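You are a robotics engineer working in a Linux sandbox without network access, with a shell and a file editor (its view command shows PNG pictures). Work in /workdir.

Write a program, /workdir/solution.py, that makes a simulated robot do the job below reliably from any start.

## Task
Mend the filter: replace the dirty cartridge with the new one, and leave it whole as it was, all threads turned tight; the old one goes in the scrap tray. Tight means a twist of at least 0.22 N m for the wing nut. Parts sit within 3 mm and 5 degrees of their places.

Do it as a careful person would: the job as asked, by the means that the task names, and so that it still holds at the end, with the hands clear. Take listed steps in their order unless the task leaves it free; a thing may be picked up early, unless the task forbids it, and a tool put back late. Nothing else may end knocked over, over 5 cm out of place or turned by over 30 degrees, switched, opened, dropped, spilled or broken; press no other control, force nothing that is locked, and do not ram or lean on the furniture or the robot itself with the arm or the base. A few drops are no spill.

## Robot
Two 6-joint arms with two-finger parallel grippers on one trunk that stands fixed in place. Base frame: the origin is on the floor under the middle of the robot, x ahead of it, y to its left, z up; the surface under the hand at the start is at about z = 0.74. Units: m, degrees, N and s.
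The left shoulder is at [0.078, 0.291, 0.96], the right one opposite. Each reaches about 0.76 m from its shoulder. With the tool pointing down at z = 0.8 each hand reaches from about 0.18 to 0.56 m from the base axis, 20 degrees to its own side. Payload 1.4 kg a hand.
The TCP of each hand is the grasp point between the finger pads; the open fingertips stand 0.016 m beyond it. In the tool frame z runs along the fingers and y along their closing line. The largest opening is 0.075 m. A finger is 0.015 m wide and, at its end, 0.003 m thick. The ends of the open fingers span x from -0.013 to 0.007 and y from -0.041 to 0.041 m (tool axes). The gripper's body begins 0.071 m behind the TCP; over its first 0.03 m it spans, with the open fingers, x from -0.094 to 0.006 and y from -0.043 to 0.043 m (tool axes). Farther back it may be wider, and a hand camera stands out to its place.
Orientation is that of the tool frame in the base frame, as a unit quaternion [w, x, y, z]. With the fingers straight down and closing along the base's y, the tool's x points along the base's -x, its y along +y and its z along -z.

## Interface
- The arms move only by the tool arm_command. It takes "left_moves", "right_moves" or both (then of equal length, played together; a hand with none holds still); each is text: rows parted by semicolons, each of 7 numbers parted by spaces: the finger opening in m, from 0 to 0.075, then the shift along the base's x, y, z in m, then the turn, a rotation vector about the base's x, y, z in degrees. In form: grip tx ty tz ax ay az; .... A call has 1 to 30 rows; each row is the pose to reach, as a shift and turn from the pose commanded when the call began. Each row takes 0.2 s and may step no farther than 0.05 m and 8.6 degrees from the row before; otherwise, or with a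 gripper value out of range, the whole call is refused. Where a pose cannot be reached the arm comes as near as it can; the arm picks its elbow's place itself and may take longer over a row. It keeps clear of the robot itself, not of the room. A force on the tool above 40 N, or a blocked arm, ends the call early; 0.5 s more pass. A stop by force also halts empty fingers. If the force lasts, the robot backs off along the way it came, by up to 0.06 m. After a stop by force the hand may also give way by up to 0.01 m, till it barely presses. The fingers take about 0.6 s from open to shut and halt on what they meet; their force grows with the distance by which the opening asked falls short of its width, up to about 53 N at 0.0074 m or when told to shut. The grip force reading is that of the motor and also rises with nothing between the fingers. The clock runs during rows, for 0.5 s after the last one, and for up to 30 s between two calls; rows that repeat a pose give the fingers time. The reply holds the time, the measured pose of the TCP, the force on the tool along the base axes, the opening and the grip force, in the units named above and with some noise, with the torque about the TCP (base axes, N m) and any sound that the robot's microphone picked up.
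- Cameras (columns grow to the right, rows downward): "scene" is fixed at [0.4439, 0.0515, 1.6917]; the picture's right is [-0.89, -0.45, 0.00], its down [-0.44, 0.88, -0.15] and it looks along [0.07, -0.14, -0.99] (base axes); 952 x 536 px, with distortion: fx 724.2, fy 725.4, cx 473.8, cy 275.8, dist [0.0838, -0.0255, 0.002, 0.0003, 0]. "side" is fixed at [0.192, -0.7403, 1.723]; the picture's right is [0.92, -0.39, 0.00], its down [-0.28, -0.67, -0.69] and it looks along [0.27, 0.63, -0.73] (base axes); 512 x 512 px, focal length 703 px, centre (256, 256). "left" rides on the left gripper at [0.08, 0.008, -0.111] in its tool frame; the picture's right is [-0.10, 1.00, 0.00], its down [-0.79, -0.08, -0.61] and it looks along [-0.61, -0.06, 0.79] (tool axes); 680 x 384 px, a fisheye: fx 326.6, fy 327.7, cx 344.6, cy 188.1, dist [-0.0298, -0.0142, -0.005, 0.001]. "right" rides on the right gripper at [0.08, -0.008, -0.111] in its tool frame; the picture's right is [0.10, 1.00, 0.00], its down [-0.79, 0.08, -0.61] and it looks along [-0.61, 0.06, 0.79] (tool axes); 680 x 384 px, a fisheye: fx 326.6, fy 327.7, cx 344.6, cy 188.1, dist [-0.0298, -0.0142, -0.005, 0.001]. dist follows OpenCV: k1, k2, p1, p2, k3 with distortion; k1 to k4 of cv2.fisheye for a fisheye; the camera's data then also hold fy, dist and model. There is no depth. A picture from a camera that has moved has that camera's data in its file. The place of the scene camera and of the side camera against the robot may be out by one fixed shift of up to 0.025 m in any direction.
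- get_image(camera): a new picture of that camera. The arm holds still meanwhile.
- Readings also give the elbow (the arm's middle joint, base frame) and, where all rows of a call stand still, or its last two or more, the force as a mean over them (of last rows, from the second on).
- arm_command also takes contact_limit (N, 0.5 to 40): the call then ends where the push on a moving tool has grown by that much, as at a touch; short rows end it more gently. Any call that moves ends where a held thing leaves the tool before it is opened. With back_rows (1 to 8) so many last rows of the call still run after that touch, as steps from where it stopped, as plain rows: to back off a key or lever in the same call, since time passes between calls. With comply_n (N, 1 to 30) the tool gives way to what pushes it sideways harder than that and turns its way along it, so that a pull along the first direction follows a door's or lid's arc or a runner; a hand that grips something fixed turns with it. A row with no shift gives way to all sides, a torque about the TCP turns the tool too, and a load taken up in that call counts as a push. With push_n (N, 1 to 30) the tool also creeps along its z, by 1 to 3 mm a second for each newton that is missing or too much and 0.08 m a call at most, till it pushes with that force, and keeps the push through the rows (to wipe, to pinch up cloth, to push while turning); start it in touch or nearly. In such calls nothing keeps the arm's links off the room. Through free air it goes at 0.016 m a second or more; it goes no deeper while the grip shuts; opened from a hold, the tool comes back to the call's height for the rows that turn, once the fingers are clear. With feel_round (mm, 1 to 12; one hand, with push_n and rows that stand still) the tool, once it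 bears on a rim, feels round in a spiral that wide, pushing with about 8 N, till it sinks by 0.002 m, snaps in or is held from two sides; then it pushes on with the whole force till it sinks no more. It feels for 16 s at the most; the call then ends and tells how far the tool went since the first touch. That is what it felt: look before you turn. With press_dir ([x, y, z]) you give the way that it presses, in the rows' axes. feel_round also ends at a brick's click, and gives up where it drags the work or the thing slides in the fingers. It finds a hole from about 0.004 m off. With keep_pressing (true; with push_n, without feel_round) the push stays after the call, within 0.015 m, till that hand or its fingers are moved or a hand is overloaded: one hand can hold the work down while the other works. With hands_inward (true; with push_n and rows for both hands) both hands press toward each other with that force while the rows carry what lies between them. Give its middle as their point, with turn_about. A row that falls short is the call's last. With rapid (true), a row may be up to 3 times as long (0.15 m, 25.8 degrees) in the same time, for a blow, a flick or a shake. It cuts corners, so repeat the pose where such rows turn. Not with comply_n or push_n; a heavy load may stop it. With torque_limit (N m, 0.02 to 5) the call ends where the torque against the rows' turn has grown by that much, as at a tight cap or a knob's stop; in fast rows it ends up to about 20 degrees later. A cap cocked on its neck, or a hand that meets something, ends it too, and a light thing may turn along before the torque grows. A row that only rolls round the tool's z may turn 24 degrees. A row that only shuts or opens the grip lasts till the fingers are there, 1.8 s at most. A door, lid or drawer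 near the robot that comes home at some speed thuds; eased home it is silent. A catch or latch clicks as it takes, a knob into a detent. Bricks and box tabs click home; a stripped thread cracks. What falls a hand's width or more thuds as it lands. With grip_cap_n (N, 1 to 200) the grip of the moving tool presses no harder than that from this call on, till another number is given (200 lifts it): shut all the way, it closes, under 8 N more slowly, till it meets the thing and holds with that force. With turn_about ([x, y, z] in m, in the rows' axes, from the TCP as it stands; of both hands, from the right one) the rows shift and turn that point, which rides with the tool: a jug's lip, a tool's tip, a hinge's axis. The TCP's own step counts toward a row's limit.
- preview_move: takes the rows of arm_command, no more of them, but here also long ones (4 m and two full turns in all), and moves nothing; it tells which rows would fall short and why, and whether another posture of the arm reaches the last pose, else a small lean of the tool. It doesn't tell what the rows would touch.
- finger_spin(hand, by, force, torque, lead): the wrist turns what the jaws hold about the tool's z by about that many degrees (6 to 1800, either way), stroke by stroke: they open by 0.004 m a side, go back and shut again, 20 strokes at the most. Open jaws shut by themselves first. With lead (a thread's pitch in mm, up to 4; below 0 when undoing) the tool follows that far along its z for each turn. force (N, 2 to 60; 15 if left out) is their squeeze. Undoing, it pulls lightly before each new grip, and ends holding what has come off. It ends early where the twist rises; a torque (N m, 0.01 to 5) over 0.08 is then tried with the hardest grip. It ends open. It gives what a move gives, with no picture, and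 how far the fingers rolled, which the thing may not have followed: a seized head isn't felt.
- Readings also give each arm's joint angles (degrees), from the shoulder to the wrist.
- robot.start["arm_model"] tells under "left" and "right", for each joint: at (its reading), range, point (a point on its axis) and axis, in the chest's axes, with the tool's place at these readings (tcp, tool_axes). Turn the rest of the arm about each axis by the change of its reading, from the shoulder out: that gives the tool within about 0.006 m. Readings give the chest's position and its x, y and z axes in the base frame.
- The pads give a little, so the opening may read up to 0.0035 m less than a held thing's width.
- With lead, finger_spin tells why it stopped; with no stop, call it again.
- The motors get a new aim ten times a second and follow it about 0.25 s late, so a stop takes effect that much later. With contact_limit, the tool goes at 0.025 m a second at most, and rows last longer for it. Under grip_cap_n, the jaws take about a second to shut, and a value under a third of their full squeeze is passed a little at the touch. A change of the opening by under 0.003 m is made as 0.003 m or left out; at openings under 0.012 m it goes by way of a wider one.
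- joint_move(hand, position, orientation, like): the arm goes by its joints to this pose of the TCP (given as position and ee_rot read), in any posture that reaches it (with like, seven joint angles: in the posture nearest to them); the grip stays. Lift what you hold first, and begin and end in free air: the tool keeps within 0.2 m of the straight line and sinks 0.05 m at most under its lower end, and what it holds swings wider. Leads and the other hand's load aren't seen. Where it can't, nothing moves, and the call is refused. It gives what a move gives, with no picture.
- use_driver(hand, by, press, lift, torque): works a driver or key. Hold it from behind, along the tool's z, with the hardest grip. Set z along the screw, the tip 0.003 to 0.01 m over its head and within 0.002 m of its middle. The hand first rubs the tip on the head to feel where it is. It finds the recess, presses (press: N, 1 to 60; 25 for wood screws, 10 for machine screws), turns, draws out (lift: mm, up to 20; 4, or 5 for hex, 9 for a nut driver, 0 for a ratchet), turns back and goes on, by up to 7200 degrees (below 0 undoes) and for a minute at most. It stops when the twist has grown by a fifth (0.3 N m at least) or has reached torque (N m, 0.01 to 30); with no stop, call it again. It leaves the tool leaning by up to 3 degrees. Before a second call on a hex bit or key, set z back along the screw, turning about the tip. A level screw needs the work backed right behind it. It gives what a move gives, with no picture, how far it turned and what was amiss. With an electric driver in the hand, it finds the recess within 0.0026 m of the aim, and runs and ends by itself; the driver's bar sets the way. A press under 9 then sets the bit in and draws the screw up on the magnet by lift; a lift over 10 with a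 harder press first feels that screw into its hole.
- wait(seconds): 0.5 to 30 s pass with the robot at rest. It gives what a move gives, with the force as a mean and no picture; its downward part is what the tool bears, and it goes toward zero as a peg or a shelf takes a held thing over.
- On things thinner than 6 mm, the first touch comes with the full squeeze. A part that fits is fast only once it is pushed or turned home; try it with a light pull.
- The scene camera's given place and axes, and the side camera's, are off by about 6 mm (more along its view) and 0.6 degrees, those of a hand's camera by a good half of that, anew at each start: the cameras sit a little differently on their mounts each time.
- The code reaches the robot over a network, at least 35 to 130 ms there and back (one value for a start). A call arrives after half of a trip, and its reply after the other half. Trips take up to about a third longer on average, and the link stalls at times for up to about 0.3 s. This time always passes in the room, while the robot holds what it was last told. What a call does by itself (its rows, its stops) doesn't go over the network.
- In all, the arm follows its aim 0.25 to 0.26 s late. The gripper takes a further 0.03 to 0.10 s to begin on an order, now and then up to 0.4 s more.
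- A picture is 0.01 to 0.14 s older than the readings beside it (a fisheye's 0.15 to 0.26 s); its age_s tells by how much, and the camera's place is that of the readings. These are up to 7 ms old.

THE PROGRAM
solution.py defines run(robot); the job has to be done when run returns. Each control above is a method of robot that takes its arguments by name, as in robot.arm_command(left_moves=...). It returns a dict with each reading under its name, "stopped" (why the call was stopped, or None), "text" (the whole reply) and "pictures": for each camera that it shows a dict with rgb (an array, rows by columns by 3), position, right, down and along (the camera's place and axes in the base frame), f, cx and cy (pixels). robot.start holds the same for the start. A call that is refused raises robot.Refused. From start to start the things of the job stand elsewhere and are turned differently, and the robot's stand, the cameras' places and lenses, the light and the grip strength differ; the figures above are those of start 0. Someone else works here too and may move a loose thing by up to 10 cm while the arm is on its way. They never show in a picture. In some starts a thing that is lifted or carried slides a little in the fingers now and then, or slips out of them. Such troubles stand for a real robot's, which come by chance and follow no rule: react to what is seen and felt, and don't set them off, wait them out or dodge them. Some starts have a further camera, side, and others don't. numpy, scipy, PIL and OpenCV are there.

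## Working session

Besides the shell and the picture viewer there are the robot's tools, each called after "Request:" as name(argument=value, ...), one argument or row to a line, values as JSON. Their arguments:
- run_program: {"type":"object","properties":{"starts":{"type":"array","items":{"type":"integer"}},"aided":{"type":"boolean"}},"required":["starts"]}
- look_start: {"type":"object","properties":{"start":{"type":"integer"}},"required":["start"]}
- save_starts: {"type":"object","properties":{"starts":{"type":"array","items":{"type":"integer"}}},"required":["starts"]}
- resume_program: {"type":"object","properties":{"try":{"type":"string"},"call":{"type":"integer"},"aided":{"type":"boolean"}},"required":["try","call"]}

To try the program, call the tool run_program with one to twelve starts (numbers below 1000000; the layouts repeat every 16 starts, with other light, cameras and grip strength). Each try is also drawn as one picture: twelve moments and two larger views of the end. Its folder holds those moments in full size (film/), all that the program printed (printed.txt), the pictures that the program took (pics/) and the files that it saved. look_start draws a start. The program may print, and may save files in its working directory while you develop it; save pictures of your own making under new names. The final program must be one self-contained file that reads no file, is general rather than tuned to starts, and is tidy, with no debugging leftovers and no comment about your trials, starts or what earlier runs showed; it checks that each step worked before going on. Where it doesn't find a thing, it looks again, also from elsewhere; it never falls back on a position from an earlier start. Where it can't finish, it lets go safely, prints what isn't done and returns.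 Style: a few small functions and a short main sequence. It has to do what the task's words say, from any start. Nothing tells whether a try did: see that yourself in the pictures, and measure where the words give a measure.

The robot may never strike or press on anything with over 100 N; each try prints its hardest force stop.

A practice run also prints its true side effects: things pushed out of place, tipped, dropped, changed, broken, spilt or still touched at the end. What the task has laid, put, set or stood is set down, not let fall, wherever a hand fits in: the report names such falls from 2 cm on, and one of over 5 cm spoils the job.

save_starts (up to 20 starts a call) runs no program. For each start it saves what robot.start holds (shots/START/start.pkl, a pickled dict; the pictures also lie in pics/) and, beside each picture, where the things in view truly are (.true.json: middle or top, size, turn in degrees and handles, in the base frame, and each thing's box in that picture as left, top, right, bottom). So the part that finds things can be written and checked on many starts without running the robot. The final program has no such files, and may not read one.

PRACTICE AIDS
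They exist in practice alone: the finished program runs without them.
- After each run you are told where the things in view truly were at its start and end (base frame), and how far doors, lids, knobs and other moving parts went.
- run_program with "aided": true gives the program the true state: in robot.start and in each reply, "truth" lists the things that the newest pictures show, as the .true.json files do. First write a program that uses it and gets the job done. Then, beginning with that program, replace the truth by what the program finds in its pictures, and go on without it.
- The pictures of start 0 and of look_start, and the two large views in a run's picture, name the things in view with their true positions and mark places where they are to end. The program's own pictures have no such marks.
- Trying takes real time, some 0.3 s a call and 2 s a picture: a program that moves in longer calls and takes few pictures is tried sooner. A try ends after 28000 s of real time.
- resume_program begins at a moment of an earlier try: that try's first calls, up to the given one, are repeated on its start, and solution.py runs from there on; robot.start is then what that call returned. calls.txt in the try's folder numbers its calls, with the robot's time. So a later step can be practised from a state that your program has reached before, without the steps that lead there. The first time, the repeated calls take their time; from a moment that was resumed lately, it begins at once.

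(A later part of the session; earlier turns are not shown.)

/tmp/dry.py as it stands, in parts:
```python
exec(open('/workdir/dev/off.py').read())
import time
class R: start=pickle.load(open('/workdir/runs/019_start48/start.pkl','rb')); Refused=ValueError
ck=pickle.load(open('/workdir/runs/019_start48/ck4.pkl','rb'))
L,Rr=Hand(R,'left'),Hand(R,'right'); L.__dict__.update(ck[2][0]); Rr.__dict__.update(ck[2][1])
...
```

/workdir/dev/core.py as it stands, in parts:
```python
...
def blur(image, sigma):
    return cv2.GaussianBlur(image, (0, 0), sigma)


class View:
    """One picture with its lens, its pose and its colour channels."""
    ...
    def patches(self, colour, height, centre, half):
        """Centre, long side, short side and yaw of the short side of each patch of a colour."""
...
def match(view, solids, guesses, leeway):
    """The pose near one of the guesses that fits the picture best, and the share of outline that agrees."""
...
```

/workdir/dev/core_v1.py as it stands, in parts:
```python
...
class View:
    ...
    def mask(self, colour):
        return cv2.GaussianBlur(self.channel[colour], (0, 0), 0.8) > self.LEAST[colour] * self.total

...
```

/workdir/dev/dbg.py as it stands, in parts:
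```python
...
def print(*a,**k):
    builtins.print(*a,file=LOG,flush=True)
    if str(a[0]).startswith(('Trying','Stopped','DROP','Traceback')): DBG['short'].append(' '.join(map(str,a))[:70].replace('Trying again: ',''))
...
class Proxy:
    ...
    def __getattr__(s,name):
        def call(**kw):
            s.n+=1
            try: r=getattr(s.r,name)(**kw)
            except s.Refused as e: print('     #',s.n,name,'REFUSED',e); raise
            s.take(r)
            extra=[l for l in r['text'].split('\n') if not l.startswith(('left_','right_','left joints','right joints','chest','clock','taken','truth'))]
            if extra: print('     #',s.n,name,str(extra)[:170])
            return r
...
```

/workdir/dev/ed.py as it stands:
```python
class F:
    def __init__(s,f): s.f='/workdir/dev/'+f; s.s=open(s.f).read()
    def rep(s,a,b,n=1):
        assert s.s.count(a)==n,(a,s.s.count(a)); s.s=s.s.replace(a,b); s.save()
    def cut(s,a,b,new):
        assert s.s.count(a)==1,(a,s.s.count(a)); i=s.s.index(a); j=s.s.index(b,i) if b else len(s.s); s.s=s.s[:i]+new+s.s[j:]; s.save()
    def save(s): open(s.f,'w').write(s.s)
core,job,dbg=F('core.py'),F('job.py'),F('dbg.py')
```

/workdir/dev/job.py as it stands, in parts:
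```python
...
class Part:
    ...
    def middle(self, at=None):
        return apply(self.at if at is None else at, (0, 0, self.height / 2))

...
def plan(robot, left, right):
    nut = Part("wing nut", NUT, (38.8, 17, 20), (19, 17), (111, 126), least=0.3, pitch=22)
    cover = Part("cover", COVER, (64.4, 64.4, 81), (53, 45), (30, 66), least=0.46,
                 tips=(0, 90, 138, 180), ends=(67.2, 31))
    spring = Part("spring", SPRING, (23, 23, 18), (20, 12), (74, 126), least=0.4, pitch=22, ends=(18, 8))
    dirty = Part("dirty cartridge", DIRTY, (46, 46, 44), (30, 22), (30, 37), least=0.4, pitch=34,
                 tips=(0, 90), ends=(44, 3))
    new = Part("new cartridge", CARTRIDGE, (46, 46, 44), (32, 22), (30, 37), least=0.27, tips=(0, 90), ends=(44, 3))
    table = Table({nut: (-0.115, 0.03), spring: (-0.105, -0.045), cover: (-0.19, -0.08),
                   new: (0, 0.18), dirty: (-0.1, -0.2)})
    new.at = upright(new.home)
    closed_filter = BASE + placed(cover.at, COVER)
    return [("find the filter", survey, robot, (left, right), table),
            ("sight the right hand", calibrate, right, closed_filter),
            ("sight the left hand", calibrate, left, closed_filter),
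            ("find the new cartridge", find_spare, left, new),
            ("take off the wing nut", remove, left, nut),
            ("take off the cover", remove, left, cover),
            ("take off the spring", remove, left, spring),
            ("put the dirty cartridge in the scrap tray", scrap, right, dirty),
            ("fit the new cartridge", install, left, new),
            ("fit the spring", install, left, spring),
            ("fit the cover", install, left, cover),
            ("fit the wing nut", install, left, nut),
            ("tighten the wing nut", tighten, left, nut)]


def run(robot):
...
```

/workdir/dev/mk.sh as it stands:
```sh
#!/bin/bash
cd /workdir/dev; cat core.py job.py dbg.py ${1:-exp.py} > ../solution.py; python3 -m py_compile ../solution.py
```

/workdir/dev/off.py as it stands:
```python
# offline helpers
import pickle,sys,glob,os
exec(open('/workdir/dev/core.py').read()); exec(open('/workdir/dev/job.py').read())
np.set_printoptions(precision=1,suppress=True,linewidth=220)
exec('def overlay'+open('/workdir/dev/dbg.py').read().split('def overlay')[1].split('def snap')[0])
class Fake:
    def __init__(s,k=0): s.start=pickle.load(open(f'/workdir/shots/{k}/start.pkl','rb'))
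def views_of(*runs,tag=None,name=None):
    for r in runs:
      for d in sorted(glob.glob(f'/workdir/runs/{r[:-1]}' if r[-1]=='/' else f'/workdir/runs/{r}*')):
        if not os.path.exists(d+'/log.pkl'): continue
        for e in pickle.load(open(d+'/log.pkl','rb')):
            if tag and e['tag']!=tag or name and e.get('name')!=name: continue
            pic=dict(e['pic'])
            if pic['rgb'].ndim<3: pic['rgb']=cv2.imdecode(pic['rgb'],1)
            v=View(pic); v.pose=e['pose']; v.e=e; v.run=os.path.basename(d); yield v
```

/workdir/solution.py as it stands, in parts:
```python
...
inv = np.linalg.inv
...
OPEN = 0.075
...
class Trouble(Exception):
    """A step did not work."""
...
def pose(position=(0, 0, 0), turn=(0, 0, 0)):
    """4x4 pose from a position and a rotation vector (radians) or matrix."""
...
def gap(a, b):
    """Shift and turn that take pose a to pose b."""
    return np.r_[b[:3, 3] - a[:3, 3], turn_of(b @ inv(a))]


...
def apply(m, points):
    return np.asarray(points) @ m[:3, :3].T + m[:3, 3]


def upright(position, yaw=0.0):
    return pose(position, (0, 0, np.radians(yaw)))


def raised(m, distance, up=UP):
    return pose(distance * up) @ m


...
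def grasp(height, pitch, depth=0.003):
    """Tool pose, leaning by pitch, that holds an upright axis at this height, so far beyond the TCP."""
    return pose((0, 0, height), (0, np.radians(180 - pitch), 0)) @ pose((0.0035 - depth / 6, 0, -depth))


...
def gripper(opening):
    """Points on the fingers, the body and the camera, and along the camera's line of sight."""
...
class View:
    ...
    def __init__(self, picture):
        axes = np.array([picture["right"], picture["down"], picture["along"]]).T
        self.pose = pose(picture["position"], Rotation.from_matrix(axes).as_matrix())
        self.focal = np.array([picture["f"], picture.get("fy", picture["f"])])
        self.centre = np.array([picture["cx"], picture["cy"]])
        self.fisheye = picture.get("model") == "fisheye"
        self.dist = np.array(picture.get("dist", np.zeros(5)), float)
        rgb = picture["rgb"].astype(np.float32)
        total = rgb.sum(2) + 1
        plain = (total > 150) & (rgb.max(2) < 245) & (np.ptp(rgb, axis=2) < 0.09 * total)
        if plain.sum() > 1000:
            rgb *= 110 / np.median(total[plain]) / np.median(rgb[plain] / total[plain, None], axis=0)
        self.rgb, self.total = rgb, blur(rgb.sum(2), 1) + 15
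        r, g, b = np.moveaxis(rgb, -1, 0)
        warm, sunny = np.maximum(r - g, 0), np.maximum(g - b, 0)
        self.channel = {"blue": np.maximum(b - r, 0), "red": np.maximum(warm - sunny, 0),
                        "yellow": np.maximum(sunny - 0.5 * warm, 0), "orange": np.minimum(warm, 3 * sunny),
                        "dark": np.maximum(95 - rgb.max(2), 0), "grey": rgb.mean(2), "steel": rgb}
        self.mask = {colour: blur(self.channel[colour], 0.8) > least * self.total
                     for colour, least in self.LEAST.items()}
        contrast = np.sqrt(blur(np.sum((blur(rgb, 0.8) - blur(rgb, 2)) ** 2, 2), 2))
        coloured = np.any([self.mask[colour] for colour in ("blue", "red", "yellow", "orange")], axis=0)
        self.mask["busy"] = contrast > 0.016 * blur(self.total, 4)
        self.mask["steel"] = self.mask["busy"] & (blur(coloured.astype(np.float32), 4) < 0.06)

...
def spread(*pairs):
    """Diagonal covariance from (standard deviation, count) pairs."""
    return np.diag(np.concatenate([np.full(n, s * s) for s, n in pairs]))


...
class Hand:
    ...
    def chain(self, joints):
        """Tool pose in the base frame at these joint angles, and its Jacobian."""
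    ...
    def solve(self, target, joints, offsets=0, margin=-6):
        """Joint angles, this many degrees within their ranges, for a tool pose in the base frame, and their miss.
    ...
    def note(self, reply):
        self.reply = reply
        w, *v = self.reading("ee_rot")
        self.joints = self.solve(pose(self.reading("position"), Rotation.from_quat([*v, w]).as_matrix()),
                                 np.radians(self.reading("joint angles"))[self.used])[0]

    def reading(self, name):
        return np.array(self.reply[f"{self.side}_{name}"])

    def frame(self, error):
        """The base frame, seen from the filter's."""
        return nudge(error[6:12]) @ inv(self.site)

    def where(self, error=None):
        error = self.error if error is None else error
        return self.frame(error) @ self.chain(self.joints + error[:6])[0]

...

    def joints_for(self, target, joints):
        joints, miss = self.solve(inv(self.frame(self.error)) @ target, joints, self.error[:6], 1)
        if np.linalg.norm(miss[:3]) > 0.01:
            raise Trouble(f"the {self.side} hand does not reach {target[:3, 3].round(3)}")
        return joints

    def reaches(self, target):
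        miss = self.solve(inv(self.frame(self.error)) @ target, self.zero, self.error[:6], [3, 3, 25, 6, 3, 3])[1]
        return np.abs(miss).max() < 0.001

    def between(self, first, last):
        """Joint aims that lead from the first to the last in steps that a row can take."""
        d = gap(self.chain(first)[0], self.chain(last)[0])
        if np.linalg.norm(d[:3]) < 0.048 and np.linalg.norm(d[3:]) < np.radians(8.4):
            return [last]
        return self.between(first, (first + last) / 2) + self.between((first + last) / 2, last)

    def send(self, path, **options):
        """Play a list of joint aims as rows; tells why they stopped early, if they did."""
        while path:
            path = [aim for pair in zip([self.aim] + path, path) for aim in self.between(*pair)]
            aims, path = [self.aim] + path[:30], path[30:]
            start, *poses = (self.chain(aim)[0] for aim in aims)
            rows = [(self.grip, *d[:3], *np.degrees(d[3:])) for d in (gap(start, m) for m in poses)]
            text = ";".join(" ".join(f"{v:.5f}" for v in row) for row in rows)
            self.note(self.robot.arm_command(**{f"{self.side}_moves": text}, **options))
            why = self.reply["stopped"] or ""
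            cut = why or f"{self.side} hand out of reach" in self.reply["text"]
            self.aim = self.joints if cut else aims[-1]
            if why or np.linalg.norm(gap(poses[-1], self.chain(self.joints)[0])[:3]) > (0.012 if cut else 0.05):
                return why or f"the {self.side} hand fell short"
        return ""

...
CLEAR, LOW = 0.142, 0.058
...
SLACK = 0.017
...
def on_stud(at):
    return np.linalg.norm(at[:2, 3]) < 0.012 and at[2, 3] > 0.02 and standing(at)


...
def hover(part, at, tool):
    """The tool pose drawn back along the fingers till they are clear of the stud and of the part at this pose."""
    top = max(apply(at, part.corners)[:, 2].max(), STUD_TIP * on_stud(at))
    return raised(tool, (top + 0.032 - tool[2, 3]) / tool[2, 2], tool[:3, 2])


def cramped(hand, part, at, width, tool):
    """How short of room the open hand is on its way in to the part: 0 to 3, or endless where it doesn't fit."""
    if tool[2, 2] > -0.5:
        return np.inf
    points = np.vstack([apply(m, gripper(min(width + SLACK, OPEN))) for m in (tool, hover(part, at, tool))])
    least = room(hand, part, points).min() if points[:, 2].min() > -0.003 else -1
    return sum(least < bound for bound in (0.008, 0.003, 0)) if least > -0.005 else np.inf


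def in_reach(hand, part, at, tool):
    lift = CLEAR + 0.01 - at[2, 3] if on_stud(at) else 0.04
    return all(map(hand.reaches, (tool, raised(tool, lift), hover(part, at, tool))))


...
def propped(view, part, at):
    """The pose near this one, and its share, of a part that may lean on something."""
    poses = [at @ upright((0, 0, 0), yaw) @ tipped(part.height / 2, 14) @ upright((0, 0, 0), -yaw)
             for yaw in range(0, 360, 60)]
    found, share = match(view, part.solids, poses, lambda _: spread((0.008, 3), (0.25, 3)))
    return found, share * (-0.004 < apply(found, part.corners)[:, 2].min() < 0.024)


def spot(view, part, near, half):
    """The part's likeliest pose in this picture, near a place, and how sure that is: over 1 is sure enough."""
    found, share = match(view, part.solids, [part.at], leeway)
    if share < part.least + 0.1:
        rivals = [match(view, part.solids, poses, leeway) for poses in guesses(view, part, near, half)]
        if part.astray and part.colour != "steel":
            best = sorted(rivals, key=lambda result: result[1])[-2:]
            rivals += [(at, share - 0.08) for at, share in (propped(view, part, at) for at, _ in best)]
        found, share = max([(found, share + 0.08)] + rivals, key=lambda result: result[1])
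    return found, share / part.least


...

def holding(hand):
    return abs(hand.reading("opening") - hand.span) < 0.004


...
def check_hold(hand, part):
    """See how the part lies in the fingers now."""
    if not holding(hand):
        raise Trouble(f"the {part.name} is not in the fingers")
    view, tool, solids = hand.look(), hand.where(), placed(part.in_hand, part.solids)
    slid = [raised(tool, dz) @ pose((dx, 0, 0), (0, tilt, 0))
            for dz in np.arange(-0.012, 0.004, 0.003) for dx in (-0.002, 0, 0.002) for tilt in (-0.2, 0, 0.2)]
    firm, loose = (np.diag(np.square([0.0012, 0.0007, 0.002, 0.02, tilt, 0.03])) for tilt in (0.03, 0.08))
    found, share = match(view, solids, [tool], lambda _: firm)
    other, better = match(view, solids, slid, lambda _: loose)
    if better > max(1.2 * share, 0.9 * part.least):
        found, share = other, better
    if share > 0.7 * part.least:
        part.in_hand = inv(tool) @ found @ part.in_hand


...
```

View /workdir/start0/pics/000_side.png

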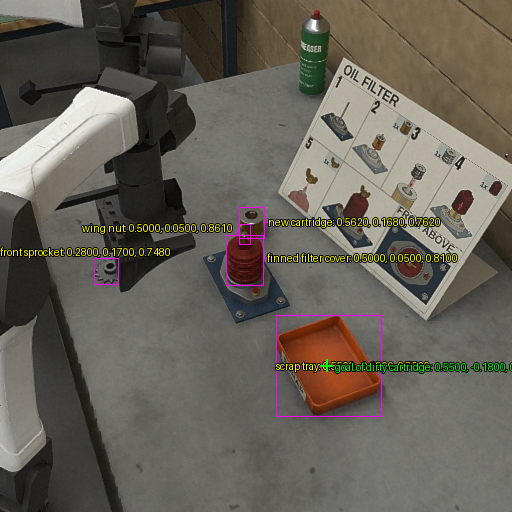

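```bash
cat > /tmp/f3.py <<'E'
__name__='x'; exec(open('/tmp/dry.py').read())
import collections
p=P['dirty']; C=collections.Counter(); N=collections.Counter()
for v in views_of(*sys.argv[1:],tag='spot',name='dirty cartridge'):
    t=v.e['truth'].get('dirty cartridge')
    if not t or v.e['seen']['dirty cartridge']<v.e['n']-1: continue
    o=np.array([0.5,0.1 if int(v.run.split('start')[1])%16==3 else 0.05,0.74]); c=np.array(t['centre'])-o
    if np.linalg.norm(c[:2])<0.005: continue
    key=(v.run,tuple(c.round(2))); N[key]+=1
    if N[key]>6: continue
    out=[]
    for th in (0.1,0.3,0.6,1.0,1.5):
        v.mask['dark']=blur(v.channel['dark'],0.8)>th*v.total
        ps=[(np.linalg.norm(m-c[:2])*1000) for m,long,short,_ in v.patches('dark',0.022,c,0.16) if 0.6*p.width<long<1.5*p.width+2*p.height and short<2*p.width]
        out.append((round(min(ps,default=99)),len(ps)))
    out=np.array(out); ok=out[:,0]<9
    for i,k in enumerate(ok): C[i]+=k; C['n',i]+=out[i,1]
    for i,j in itertools.combinations(range(5),2): C[i,j]+=ok[i]|ok[j]
    C['all']+=1
print({k:int(n) for k,n in C.items()})
E
cd /workdir/runs; time python3 /tmp/f3.py 018 019 020
```

```text
{0: 38, ('n', 0): 487, 1: 74, ('n', 1): 374, 2: 19, ('n', 2): 209, 3: 14, ('n', 3): 130, 4: 11, ('n', 4): 121, (0, 1): 74, (0, 2): 50, (0, 3): 51, (0, 4): 48, (1, 2): 80, (1, 3): 83, (1, 4): 80, (2, 3): 22, (2, 4): 20, (3, 4): 14, 'all': 112}
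real	0m48.741s
user	0m41.636s
sys	0m1.434s
```

```bash
cd /workdir/runs; sed -i 's/(0.1,0.3,0.6,1.0,1.5)/(0.18,0.23,0.28,0.35,0.9)/' /tmp/f3.py; python3 /tmp/f3.py 018 019 020
cat > /tmp/f4.py <<'E'
__name__='x'; exec(open('/tmp/dry.py').read())
import collections
p=P['dirty']; N=collections.Counter(); res=[]
for v in views_of(*sys.argv[1:],name='dirty cartridge'):
    t=v.e['truth'].get('dirty cartridge')
    if not t or v.e['seen']['dirty cartridge']<v.e['n']-1 or v.e['at'] is None: continue
    o=np.array([0.5,0.1 if int(v.run.split('start')[1])%16==3 else 0.05,0.74]); c=np.array(t['centre'])-o
    good=np.linalg.norm(p.middle(v.e['at'])-c)<0.006
    out=[]
    for th in (0.1,0.18,0.25,0.32):
        View.LEAST['dark']=th
        out.append(match(v,p.solids,[v.e['at']],leeway)[1])
    res.append([good,v.e['tag']=='hold',*out])
res=np.array(res); np.set_printoptions(precision=2)
for g,h in ((1,0),(1,1),(0,0)):
    r=res[(res[:,0]==g)&(res[:,1]==h),2:]; print(g,h,len(r)); print(np.percentile(r,[0,5,25,50,75,95,100],axis=0).T)
E
python3 /tmp/f4.py 018 019 020
```

```text
{0: 55, ('n', 0): 462, 1: 62, ('n', 1): 422, 2: 74, ('n', 2): 376, 3: 74, ('n', 3): 363, 4: 13, ('n', 4): 142, (0, 1): 63, (0, 2): 76, (0, 3): 76, (0, 4): 66, (1, 2): 75, (1, 3): 76, (1, 4): 71, (2, 3): 78, (2, 4): 82, (3, 4): 80, 'all': 112}
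1 0 154
[[0.24 0.44 0.5  0.54 0.61 0.69 0.74]
 [0.23 0.43 0.5  0.54 0.6  0.69 0.74]
 [0.19 0.41 0.49 0.54 0.59 0.69 0.74]
 [0.16 0.4  0.49 0.53 0.59 0.69 0.74]]
1 1 133
[[0.23 0.35 0.49 0.56 0.61 0.65 0.68]
 [0.22 0.32 0.45 0.52 0.6  0.64 0.68]
 [0.16 0.31 0.44 0.5  0.57 0.63 0.68]
 [0.15 0.27 0.41 0.48 0.54 0.6  0.68]]
0 0 174
[[0.15 0.2  0.26 0.28 0.33 0.62 0.77]
 [0.04 0.13 0.23 0.27 0.3  0.62 0.77]
 [0.   0.05 0.19 0.26 0.28 0.62 0.77]
 [0.   0.02 0.13 0.24 0.27 0.62 0.77]]
```

```bash
cd /workdir/dev; cat > /tmp/ed1.py <<'E'
exec(open('/workdir/dev/ed.py').read())
core.rep('''        self.mask = {colour: blur(self.channel[colour], 0.8) > least * self.total
                     for colour, least in self.LEAST.items()}
''','''        self.mask = {colour: blur(self.channel[colour], 0.8) > least * self.total
                     for colour, least in {**self.LEAST, "dark": 0.3}.items()}
''')
core.rep('''    def joints_for(self, target, joints):
        joints, miss = self.solve(inv(self.frame(self.error)) @ target, joints, self.error[:6], 1)
''','''    def joints_for(self, target, joints):
        """Joint angles for a tool pose. The elbow stays bent: a stretched arm misjudges the force."""
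        joints, miss = self.solve(inv(self.frame(self.error)) @ target, joints, self.error[:6], [1, 1, 20, 1, 1, 1])
''')
core.rep('''    def between(self, first, last):
''','''    def rows(self, aims):
        """The argument of a move from the present aim through these joint aims."""
        start = self.chain(self.aim)[0]
        steps = [gap(start, self.chain(aim)[0]) for aim in aims]
        rows = [(self.grip, *d[:3], *np.degrees(d[3:])) for d in steps]
        return {f"{self.side}_moves": ";".join(" ".join(f"{v:.5f}" for v in row) for row in rows)}

    def clears_body(self, stops):
        aims = [self.joints_for(stop, self.zero) for stop in stops]
        return "robot's body" not in self.robot.preview_move(**self.rows(aims))["text"]

    def between(self, first, last):
''')
core.cut('''            aims, path = [self.aim] + path[:30], path[30:]
''','''            why = self.reply["stopped"] or ""
''','''            aims, path = path[:30], path[30:]
            self.note(self.robot.arm_command(**self.rows(aims), **options))
''')
core.rep('''            if why or np.linalg.norm(gap(poses[-1], self.chain(self.joints)[0])[:3]) > (0.012 if cut else 0.05):
''','''            short = np.linalg.norm(gap(self.chain(aims[-1])[0], self.chain(self.joints)[0])[:3])
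            if why or short > (0.012 if cut else 0.05):
''')
job.rep('''    points = np.vstack([apply(m, gripper(min(width + SLACK, OPEN))) for m in (tool, hover(part, at, tool))])
''','''    shape = np.vstack([gripper(min(width + SLACK, OPEN)), gripper(width - 0.006)])
    points = np.vstack([apply(m, shape) for m in (tool, hover(part, at, tool))])
''')
job.rep('''    lift = CLEAR + 0.01 - at[2, 3] if on_stud(at) else 0.04
    return all(map(hand.reaches, (tool, raised(tool, lift), hover(part, at, tool))))
''','''    stops = [hover(part, at, tool), tool, raised(tool, CLEAR + 0.01 - at[2, 3] if on_stud(at) else 0.04)]
    return all(map(hand.reaches, stops)) and hand.clears_body(stops + [raised(stops[-1], 0.03)])
''')
job.rep('''def holding(hand):
    return abs(hand.reading("opening") - hand.span) < 0.004
''','''def holding(hand, excess=0.004):
    return -0.004 < hand.reading("opening") - hand.span < excess
''')
job.rep('''    if not holding(hand):
        raise Trouble(f"the fingers missed the {part.name}")
''','''    if not holding(hand, 0.0016):
        part.in_hand = None
        raise Trouble(f"the fingers missed the {part.name}, or caught more than it")
''')
job.rep('''    found, share = match(view, part.solids, poses, lambda _: spread((0.008, 3), (0.25, 3)))
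    return found, share * (-0.004 < apply(found, part.corners)[:, 2].min() < 0.024)
''','''    found, share = match(view, part.solids, poses, lambda _: spread((0.008, 3), (0.25, 3)))
    return found, share * (apply(found, part.corners)[:, 2].min() < 0.024) - 0.08


def sunken(part, at):
    """Whether the part, at this pose, would cut into the table or the filter's seat."""
    x, y, z = apply(at, part.corners).T
    return np.any(z < np.where(np.hypot(x, y) < 0.028, 0.025, -0.004))
''')
job.rep('''            best = sorted(rivals, key=lambda result: result[1])[-2:]
            rivals += [(at, share - 0.08) for at, share in (propped(view, part, at) for at, _ in best)]
''','''            rivals += [propped(view, part, at) for at, _ in sorted(rivals, key=lambda result: result[1])[-2:]]
        rivals = [(at, share) for at, share in rivals if not sunken(part, at)]
''')
E
python3 /tmp/ed1.py; cat > /tmp/f5.py <<'E'
__name__='x'; exec(open('/tmp/dry.py').read())
for yaw in (0,25,50,70):
  for pitch in (12,33):
    t=upright((0.103,-0.13,0),yaw)@grasp(0.03,pitch); q=Rr.joints_for(t,Rr.zero)
    for z in np.arange(0.025,0.2,0.025):
        q=Rr.joints_for(raised(t,z),q)
    print(yaw,pitch,Rr.reaches(t),np.degrees(q),gap(Rr.frame(Rr.error)@Rr.chain(q+Rr.error[:6])[0],raised(t,z))*[1000,1000,1000,57,57,57])
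E
python3 /tmp/f5.py; grep -n "preview" /workdir/runs/00*/printed.txt | head -3; grep -l preview /workdir/runs/*/solution.py | head
```

```text
0 12 False [22.7 61.1 22.  63.6 94.5 20.2] [ 0.5  0.2  0.2 -7.2 18.  -0.2]
0 33 True [ 25.2  60.6  23.4  62.7 103.1  19.8] [ 0.  0.  0. -0.  0. -0.]
25 12 False [22.9 61.1 22.  63.  89.5 -3.9] [ 0.5  0.2  0.2 -7.2 17.8  0. ]
25 33 True [22.5 54.9 34.8 54.6 88.3 -3.8] [ 0.  0.  0. -0.  0.  0.]
50 12 False [ 23.1  61.1  22.   64.1  84.6 -28. ] [ 0.5  0.2  0.2 -7.4 18.   0.2]
50 33 True [ 19.9  61.4  22.   63.9  73.9 -27.5] [ 0.   0.   0.  -0.3  0.8  0.2]
70 12 False [ 23.3  61.   22.   66.1  81.4 -47.6] [ 0.5  0.2  0.2 -7.6 18.4  0.4]
70 33 True [ 18.3  61.7  22.   65.6  64.7 -46.6] [ 0.1  0.   0.1 -2.2  5.2  1.7]
/workdir/runs/017_start0/solution.py
```

```bash
cd /workdir/dev; python3 - <<'E'
exec(open('/workdir/dev/ed.py').read())
job.rep("0.025, -0.004))","0.025, -0.007))")
dbg.rep("if extra: print('     #',s.n,name,str(extra)[:170])","extra=[l for l in extra if not l.startswith('stops so far')]\n            if extra: print('     #',s.n,name,str(extra)[:170 if name!='preview_move' else 400])")
E
python3 - <<'E'
s=open('/tmp/dry.py').read()
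if 'clears_body' not in s: open('/tmp/dry.py','w').write(s.replace("import time\n","import time\nHand.clears_body=lambda *a: True\n"))
E
python3 /tmp/dry.py | tail -32; cd /workdir/runs; python3 /tmp/e7.py dirty 020 | tail -40
```

```text
wing nut grip w 39 at [ -3.9   0.  131.7] y-h 31 pitch 22 roll 0 room 80
     rest w 39 at [-118.2   32.3   20.7] y-h -0 pitch 22 roll -0 up 1.0 t 2.6
cover grip w 64 at [-3.5  2.1 84.2] y-h 0 pitch 28 roll 0 room 48
     rest w 64 at [-192.3  -76.7   54.2] y-h -0 pitch 28 roll 0 up 1.0 t 2.2
spring grip w 23 at [-3.4  2.  95.7] y-h 0 pitch 22 roll 0 room 59
     rest w 23 at [-107.9  -42.3   21.7] y-h -0 pitch 22 roll 0 up 1.0 t 2.8
dirty cartridge grip w 46 at [-3.3 -2.6 60.8] y-h 0 pitch 34 roll 0 room 25
     rest w 46 at [  46. -231.   35.] y-h 0 pitch 34 roll -0 up 1.0 t 0.1
new cartridge grip w 46 at [ 58.1 117.   33.2] y-h 30 pitch 28 roll 0 room 15
spring grip w 23 at [-107.9  -42.3   21.7] y-h 0 pitch 22 roll -0 room 8
cover grip w 64 at [-192.3  -76.7   54.2] y-h 0 pitch 28 roll -0 room 22
wing nut grip w 39 at [-118.2   32.3   20.7] y-h 0 pitch 22 roll -0 room 22
0.05 0 [(9, 64, 'up')]
0.05 30 [(12, 64, 'up')]
0.05 60 [(9, 64, 'up')]
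0.05 90 [(13, 67, 'ly'), (9, 64, 'up')]
0.05 120 [(15, 67, 'ly'), (9, 64, 'up')]
0.05 150 [(4, 64, 'ly'), (10, 64, 'up')]
0.05 180 [(13, 64, 'ly'), (26, 64, 'ly'), (46, 64, 'up')]
0.05 -90 [(13, 67, 'ly'), (39, 64, 'up')]
0.05 -45 [(15, 64, 'ly'), (10, 64, 'up')]
-0.12 0 [(18, 64, 'up')]
-0.12 30 [(20, 64, 'up')]
-0.12 60 [(9, 64, 'up')]
-0.12 90 [(13, 67, 'ly'), (9, 64, 'up')]
-0.12 120 [(21, 67, 'ly'), (44, 64, 'up')]
-0.12 150 [(4, 64, 'ly'), (10, 64, 'up')]
-0.12 180 [(14, 64, 'ly'), (26, 64, 'ly'), (46, 64, 'up')]
-0.12 -90 [(13, 67, 'ly'), (39, 64, 'up')]
-0.12 -45 [(18, 67, 'ly'), (39, 64, 'up')]
start57 520 dirty cartridge [ 111. -126.   31.] 118 -> err 202 tilt 85 sure 0.50 t 1.3
start57 538 dirty cartridge [ 111. -126.   31.] 118 -> err 10 tilt 78 sure 0.71 t 0.7
start57 544 dirty cartridge [ 111. -126.   31.] 118 -> err 19 tilt 90 sure 0.97 t 0.7
start57 547 dirty cartridge [ 111. -126.   31.] 118 -> err 9 tilt 91 sure 0.97 t 0.7
start57 550 dirty cartridge [ 111. -126.   31.] 118 -> err 215 tilt 86 sure 0.53 t 1.2
start60 486 dirty cartridge [  54. -132.   22.] 180 -> err 161 tilt 88 sure 0.46 t 1.1
start62 550 dirty cartridge [  53. -118.   24.] 90 -> err 2 tilt 90 sure 0.85 t 1.4
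{'good sure': 11, 'unsure': 6, 'good unsure': 1}
```

```bash
cd /workdir/dev; ./mk.sh
```

```text
(no output)
```

Request:
run_program(
  starts=[57,58,62,63,60,56,43,50,64,65,66,67],
  aided=true,
)

```text
start 57: the program ran to its end; ended at 1701 s after 1162 calls; force stops 0; side effects: none; picture: runs/021_start57/film.png
truly, at the start (base frame, m): new cartridge middle [0.554, 0.199, 0.762], turned -117.0 degrees; finned filter cover middle [0.5, 0.05, 0.81], turned -90.0 degrees; wing nut middle [0.5, 0.05, 0.861], turned -90.0 degrees; scrap top [0.55, -0.18, 0.744], turned -90.0 degrees; scrap tray middle [0.55, -0.18, 0.756], turned -90.0 degrees; front sprocket middle [0.28, 0.17, 0.748], turned -78.0 degrees; smallest silver gear middle [0.34, 0.29, 0.749], turned -94.0 degrees
truly, at the end (base frame, m): new cartridge middle [0.5, 0.05, 0.792], turned 48.0 degrees; finned filter cover middle [0.5, 0.05, 0.81], turned -93.0 degrees; wing nut middle [0.5, 0.05, 0.861], turned -93.0 degrees; dirty cartridge middle [0.554, -0.177, 0.767], turned 148.0 degrees; scrap top [0.549, -0.18, 0.744], turned -90.0 degrees; smallest silver gear middle [0.34, 0.29, 0.749], turned -94.0 degrees; front sprocket middle [0.28, 0.17, 0.748], turned -78.0 degrees; scrap tray middle [0.549, -0.18, 0.756], turned -90.0 degrees
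6 notes; last: ['the held thing left the tool.'] END 1162 t 1084

start 58: the program ran to its end; ended at 1700 s after 1274 calls; force stops 0; side effects: none; picture: runs/021_start58/film.png
truly, at the start (base frame, m): new cartridge middle [0.521, 0.294, 0.762], turned -125.0 degrees; finned filter cover middle [0.5, 0.05, 0.81], turned -90.0 degrees; wing nut middle [0.5, 0.05, 0.861], turned -90.0 degrees; scrap top [0.55, -0.18, 0.744], turned -90.0 degrees; front sprocket middle [0.28, 0.17, 0.748], turned -78.0 degrees; smallest silver gear middle [0.34, 0.29, 0.749], turned -94.0 degrees; scrap tray middle [0.55, -0.18, 0.756], turned -90.0 degrees
truly, at the end (base frame, m): new cartridge middle [0.5, 0.05, 0.792], turned -153.0 degrees; finned filter cover middle [0.5, 0.05, 0.81], turned 78.0 degrees; wing nut middle [0.5, 0.05, 0.861], turned -89.0 degrees; dirty cartridge middle [0.553, -0.177, 0.766], turned -112.0 degrees; scrap top [0.55, -0.18, 0.744], turned -90.0 degrees; smallest silver gear middle [0.34, 0.29, 0.749], turned -94.0 degrees; front sprocket middle [0.28, 0.17, 0.748], turned -78.0 degrees; scrap tray middle [0.55, -0.18, 0.756], turned -90.0 degrees
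4 notes; last: ['the held thing left the tool.'] END 1274 t 1132

start 62: the program ran to its end; ended at 1831 s after 1406 calls; force stops 0; side effects: none; picture: runs/021_start62/film.png
truly, at the start (base frame, m): new cartridge middle [0.525, 0.199, 0.762], turned -98.0 degrees; finned filter cover middle [0.5, 0.05, 0.81], turned -90.0 degrees; wing nut middle [0.5, 0.05, 0.861], turned -90.0 degrees; scrap top [0.55, -0.18, 0.744], turned -90.0 degrees; front sprocket middle [0.28, 0.17, 0.748], turned -78.0 degrees; smallest silver gear middle [0.34, 0.29, 0.749], turned -94.0 degrees; scrap tray middle [0.55, -0.18, 0.756], turned -90.0 degrees
truly, at the end (base frame, m): new cartridge middle [0.5, 0.05, 0.792], turned -112.0 degrees; finned filter cover middle [0.5, 0.05, 0.81], turned -23.0 degrees; wing nut middle [0.5, 0.05, 0.861], turned -92.0 degrees; dirty cartridge middle [0.553, -0.177, 0.766], turned -86.0 degrees; scrap top [0.55, -0.18, 0.744], turned -90.0 degrees; smallest silver gear middle [0.34, 0.29, 0.749], turned -94.0 degrees; front sprocket middle [0.28, 0.17, 0.748], turned -78.0 degrees; scrap tray middle [0.55, -0.18, 0.756], turned -90.0 degrees
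7 notes; last: ['the held thing left the tool.'] END 1406 t 1293

start 63: the program ran to its end; ended at 1710 s after 1159 calls; force stops 0; side effects: none; picture: runs/021_start63/film.png
truly, at the start (base frame, m): new cartridge middle [0.448, 0.283, 0.762], turned -55.0 degrees; finned filter cover middle [0.5, 0.05, 0.81], turned -90.0 degrees; wing nut middle [0.5, 0.05, 0.861], turned -90.0 degrees; scrap top [0.55, -0.18, 0.744], turned -90.0 degrees; front sprocket middle [0.28, 0.17, 0.748], turned -78.0 degrees; smallest silver gear middle [0.34, 0.29, 0.749], turned -94.0 degrees; scrap tray middle [0.55, -0.18, 0.756], turned -90.0 degrees
truly, at the end (base frame, m): new cartridge middle [0.5, 0.05, 0.792], turned -42.0 degrees; finned filter cover middle [0.5, 0.05, 0.81], turned -154.0 degrees; wing nut middle [0.5, 0.05, 0.861], turned -93.0 degrees; dirty cartridge middle [0.552, -0.178, 0.766], turned -114.0 degrees; scrap top [0.55, -0.18, 0.744], turned -90.0 degrees; smallest silver gear middle [0.34, 0.29, 0.749], turned -94.0 degrees; front sprocket middle [0.28, 0.17, 0.748], turned -78.0 degrees; scrap tray middle [0.55, -0.18, 0.756], turned -90.0 degrees
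6 notes; last: ['the held thing left the tool.'] END 1159 t 1125

start 60: the program ran to its end; ended at 2023 s after 1450 calls; force stops 0; side effects: none; picture: runs/021_start60/film.png
truly, at the start (base frame, m): new cartridge middle [0.507, 0.231, 0.762], turned -53.0 degrees; finned filter cover middle [0.5, 0.05, 0.81], turned -90.0 degrees; wing nut middle [0.5, 0.05, 0.861], turned -90.0 degrees; scrap top [0.55, -0.18, 0.744], turned -90.0 degrees; scrap tray middle [0.55, -0.18, 0.756], turned -90.0 degrees; front sprocket middle [0.28, 0.17, 0.748], turned -78.0 degrees; smallest silver gear middle [0.34, 0.29, 0.749], turned -94.0 degrees
truly, at the end (base frame, m): new cartridge middle [0.5, 0.05, 0.792], turned -146.0 degrees; finned filter cover middle [0.5, 0.05, 0.81], turned 103.0 degrees; wing nut middle [0.5, 0.05, 0.861], turned -89.0 degrees; dirty cartridge middle [0.553, -0.176, 0.766], turned -114.0 degrees; scrap top [0.55, -0.18, 0.744], turned -90.0 degrees; smallest silver gear middle [0.34, 0.29, 0.749], turned -94.0 degrees; front sprocket middle [0.28, 0.17, 0.748], turned -78.0 degrees; scrap tray middle [0.55, -0.18, 0.756], turned -90.0 degrees
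7 notes; last: ['the cover does not get down.'] END 1450 t 1389

start 56: the program ran to its end; ended at 2173 s after 1469 calls; force stops 0; side effects: none; picture: runs/021_start56/film.png
truly, at the start (base frame, m): new cartridge middle [0.53, 0.274, 0.762], turned -89.0 degrees; finned filter cover middle [0.5, 0.05, 0.81], turned -90.0 degrees; wing nut middle [0.5, 0.05, 0.861], turned -90.0 degrees; scrap top [0.55, -0.18, 0.744], turned -90.0 degrees; scrap tray middle [0.55, -0.18, 0.756], turned -90.0 degrees; front sprocket middle [0.28, 0.17, 0.748], turned -78.0 degrees; smallest silver gear middle [0.34, 0.29, 0.749], turned -94.0 degrees
truly, at the end (base frame, m): new cartridge middle [0.5, 0.05, 0.792], turned -13.0 degrees; finned filter cover middle [0.5, 0.05, 0.81], turned 97.0 degrees; wing nut middle [0.5, 0.05, 0.861], turned -92.0 degrees; dirty cartridge middle [0.551, -0.178, 0.766], turned -114.0 degrees; scrap top [0.55, -0.18, 0.744], turned -90.0 degrees; smallest silver gear middle [0.34, 0.29, 0.749], turned -94.0 degrees; front sprocket middle [0.28, 0.17, 0.748], turned -78.0 degrees; scrap tray middle [0.55, -0.18, 0.756], turned -90.0 degrees
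6 notes; last: ['the held thing left the tool.'] END 1469 t 1516

start 43: the program ran to its end; ended at 1723 s after 1180 calls; force stops 0; side effects: none; picture: runs/021_start43/film.png
truly, at the start (base frame, m): new cartridge middle [0.564, 0.205, 0.762], turned -88.0 degrees; finned filter cover middle [0.5, 0.05, 0.81], turned -90.0 degrees; wing nut middle [0.5, 0.05, 0.861], turned -90.0 degrees; scrap top [0.55, -0.18, 0.744], turned -90.0 degrees; front sprocket middle [0.28, 0.17, 0.748], turned -78.0 degrees; smallest silver gear middle [0.34, 0.29, 0.749], turned -94.0 degrees; scrap tray middle [0.55, -0.18, 0.756], turned -90.0 degrees
truly, at the end (base frame, m): new cartridge middle [0.5, 0.05, 0.792], turned -107.0 degrees; finned filter cover middle [0.5, 0.05, 0.81], turned -139.0 degrees; wing nut middle [0.5, 0.05, 0.861], turned -92.0 degrees; dirty cartridge middle [0.55, -0.179, 0.768], turned 58.0 degrees; scrap top [0.55, -0.18, 0.744], turned -90.0 degrees; smallest silver gear middle [0.34, 0.29, 0.749], turned -94.0 degrees; front sprocket middle [0.28, 0.17, 0.748], turned -78.0 degrees; scrap tray middle [0.55, -0.18, 0.756], turned -90.0 degrees
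7 notes; last: ['the held thing left the tool.'] END 1180 t 1146

start 50: the program ran to its end; ended at 1752 s after 1250 calls; force stops 0; side effects: none; picture: runs/021_start50/film.png
truly, at the start (base frame, m): new cartridge middle [0.437, 0.225, 0.762], turned -118.0 degrees; finned filter cover middle [0.5, 0.05, 0.81], turned -90.0 degrees; wing nut middle [0.5, 0.05, 0.861], turned -90.0 degrees; scrap top [0.55, -0.18, 0.744], turned -90.0 degrees; front sprocket middle [0.28, 0.17, 0.748], turned -78.0 degrees; smallest silver gear middle [0.34, 0.29, 0.749], turned -94.0 degrees; scrap tray middle [0.55, -0.18, 0.756], turned -90.0 degrees
truly, at the end (base frame, m): new cartridge middle [0.5, 0.05, 0.792], turned -129.0 degrees; finned filter cover middle [0.5, 0.05, 0.81], turned -25.0 degrees; wing nut middle [0.5, 0.05, 0.861], turned -93.0 degrees; dirty cartridge middle [0.553, -0.181, 0.766], turned 118.0 degrees; scrap top [0.55, -0.185, 0.744], turned -90.0 degrees; smallest silver gear middle [0.34, 0.29, 0.749], turned -94.0 degrees; front sprocket middle [0.28, 0.17, 0.748], turned -78.0 degrees; scrap tray middle [0.55, -0.185, 0.756], turned -90.0 degrees
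9 notes; last: ['the held thing left the tool.'] END 1250 t 1195

start 64: the program ran to its end; ended at 9557 s after 7304 calls; force stops 1, the hardest at 40 N; side effects: none; picture: runs/021_start64/film.png
truly, at the start (base frame, m): new cartridge middle [0.562, 0.168, 0.762], turned -121.0 degrees; finned filter cover middle [0.5, 0.05, 0.81], turned -90.0 degrees; wing nut middle [0.5, 0.05, 0.861], turned -90.0 degrees; scrap top [0.55, -0.18, 0.744], turned -90.0 degrees; front sprocket middle [0.28, 0.17, 0.748], turned -78.0 degrees; smallest silver gear middle [0.34, 0.29, 0.749], turned -94.0 degrees; scrap tray middle [0.55, -0.18, 0.756], turned -90.0 degrees
truly, at the end (base frame, m): new cartridge middle [0.5, 0.05, 0.792], turned -166.0 degrees; finned filter cover middle [0.5, 0.05, 0.81], turned -117.0 degrees; wing nut middle [0.5, 0.05, 0.865], turned 133.0 degrees; dirty cartridge middle [0.549, -0.178, 0.766], turned -25.0 degrees; scrap top [0.55, -0.18, 0.744], turned -90.0 degrees; smallest silver gear middle [0.34, 0.29, 0.749], turned -94.0 degrees; front sprocket middle [0.28, 0.17, 0.748], turned -78.0 degrees; scrap tray middle [0.55, -0.18, 0.756], turned -90.0 degrees
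45 notes; last: ['Stopped: the wing nut did not get to its place. Not done: tighten the '] END 7304 t 5026

start 65: the program ran to its end; ended at 1396 s after 913 calls; force stops 0; side effects: of new was dropped, not set down; of cover was dropped, not set down; of old was dropped, not set down; picture: runs/021_start65/film.png
truly, at the start (base frame, m): new cartridge middle [0.54, 0.221, 0.762], turned -79.0 degrees; finned filter cover middle [0.5, 0.05, 0.81], turned -90.0 degrees; wing nut middle [0.5, 0.05, 0.861], turned -90.0 degrees; scrap top [0.55, -0.18, 0.744], turned -90.0 degrees; front sprocket middle [0.28, 0.17, 0.748], turned -78.0 degrees; smallest silver gear middle [0.34, 0.29, 0.749], turned -94.0 degrees; scrap tray middle [0.55, -0.18, 0.756], turned -90.0 degrees
truly, at the end (base frame, m): new cartridge middle [0.723, 0.191, 0.763], turned 162.0 degrees; filter spring middle [0.396, 0.004, 0.749], turned -148.0 degrees; finned filter cover middle [0.311, -0.03, 0.78], turned -152.0 degrees; wing nut middle [0.384, 0.08, 0.75], turned -129.0 degrees; dirty cartridge middle [0.552, -0.181, 0.766], turned 108.0 degrees; scrap top [0.55, -0.184, 0.744], turned -90.0 degrees; smallest silver gear middle [0.34, 0.29, 0.749], turned -94.0 degrees; front sprocket middle [0.28, 0.17, 0.748], turned -78.0 degrees; scrap tray middle [0.55, -0.184, 0.756], turned -90.0 degrees
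8 notes; last: ['Stopped: the new cartridge is not to be seen. Not done: fit the new ca'] END 913 t 1109

start 66: the program ran to its end; ended at 1869 s after 1459 calls; force stops 0; side effects: none; picture: runs/021_start66/film.png
truly, at the start (base frame, m): new cartridge middle [0.437, 0.225, 0.762], turned -118.0 degrees; finned filter cover middle [0.5, 0.05, 0.81], turned -90.0 degrees; wing nut middle [0.5, 0.05, 0.861], turned -90.0 degrees; scrap top [0.55, -0.18, 0.744], turned -90.0 degrees; scrap tray middle [0.55, -0.18, 0.756], turned -90.0 degrees; front sprocket middle [0.28, 0.17, 0.748], turned -78.0 degrees; smallest silver gear middle [0.34, 0.29, 0.749], turned -94.0 degrees
truly, at the end (base frame, m): new cartridge middle [0.5, 0.05, 0.792], turned -131.0 degrees; finned filter cover middle [0.5, 0.05, 0.81], turned -92.0 degrees; wing nut middle [0.369, 0.095, 0.748], turned -32.0 degrees; dirty cartridge middle [0.557, -0.186, 0.767], turned 150.0 degrees; scrap top [0.55, -0.18, 0.744], turned -90.0 degrees; smallest silver gear middle [0.34, 0.29, 0.749], turned -94.0 degrees; front sprocket middle [0.28, 0.17, 0.748], turned -78.0 degrees; scrap tray middle [0.55, -0.18, 0.756], turned -90.0 degrees
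28 notes; last: ['Stopped: the wing nut did not get to its place. Not done: fit the wing'] END 1459 t 1378

start 67: the program ran to its end; ended at 2236 s after 1566 calls; force stops 0; side effects: none; picture: runs/021_start67/film.png
truly, at the start (base frame, m): new cartridge middle [0.408, 0.222, 0.762], turned -56.0 degrees; finned filter cover middle [0.5, 0.1, 0.81], turned -90.0 degrees; wing nut middle [0.5, 0.1, 0.861], turned -90.0 degrees; scrap top [0.55, -0.13, 0.744], turned -90.0 degrees; front sprocket middle [0.28, 0.22, 0.748], turned -78.0 degrees; smallest silver gear middle [0.34, 0.34, 0.749], turned -94.0 degrees; scrap tray middle [0.55, -0.13, 0.756], turned -90.0 degrees
truly, at the end (base frame, m): new cartridge middle [0.5, 0.1, 0.792], turned -50.0 degrees; finned filter cover middle [0.5, 0.1, 0.81], turned -151.0 degrees; wing nut middle [0.5, 0.1, 0.861], turned -89.0 degrees; dirty cartridge middle [0.551, -0.127, 0.768], turned -72.0 degrees; scrap top [0.549, -0.133, 0.744], turned -89.0 degrees; smallest silver gear middle [0.34, 0.34, 0.749], turned -94.0 degrees; front sprocket middle [0.28, 0.22, 0.748], turned -78.0 degrees; scrap tray middle [0.549, -0.133, 0.756], turned -89.0 degrees
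11 notes; last: ['the held thing left the tool.'] END 1566 t 1569
```

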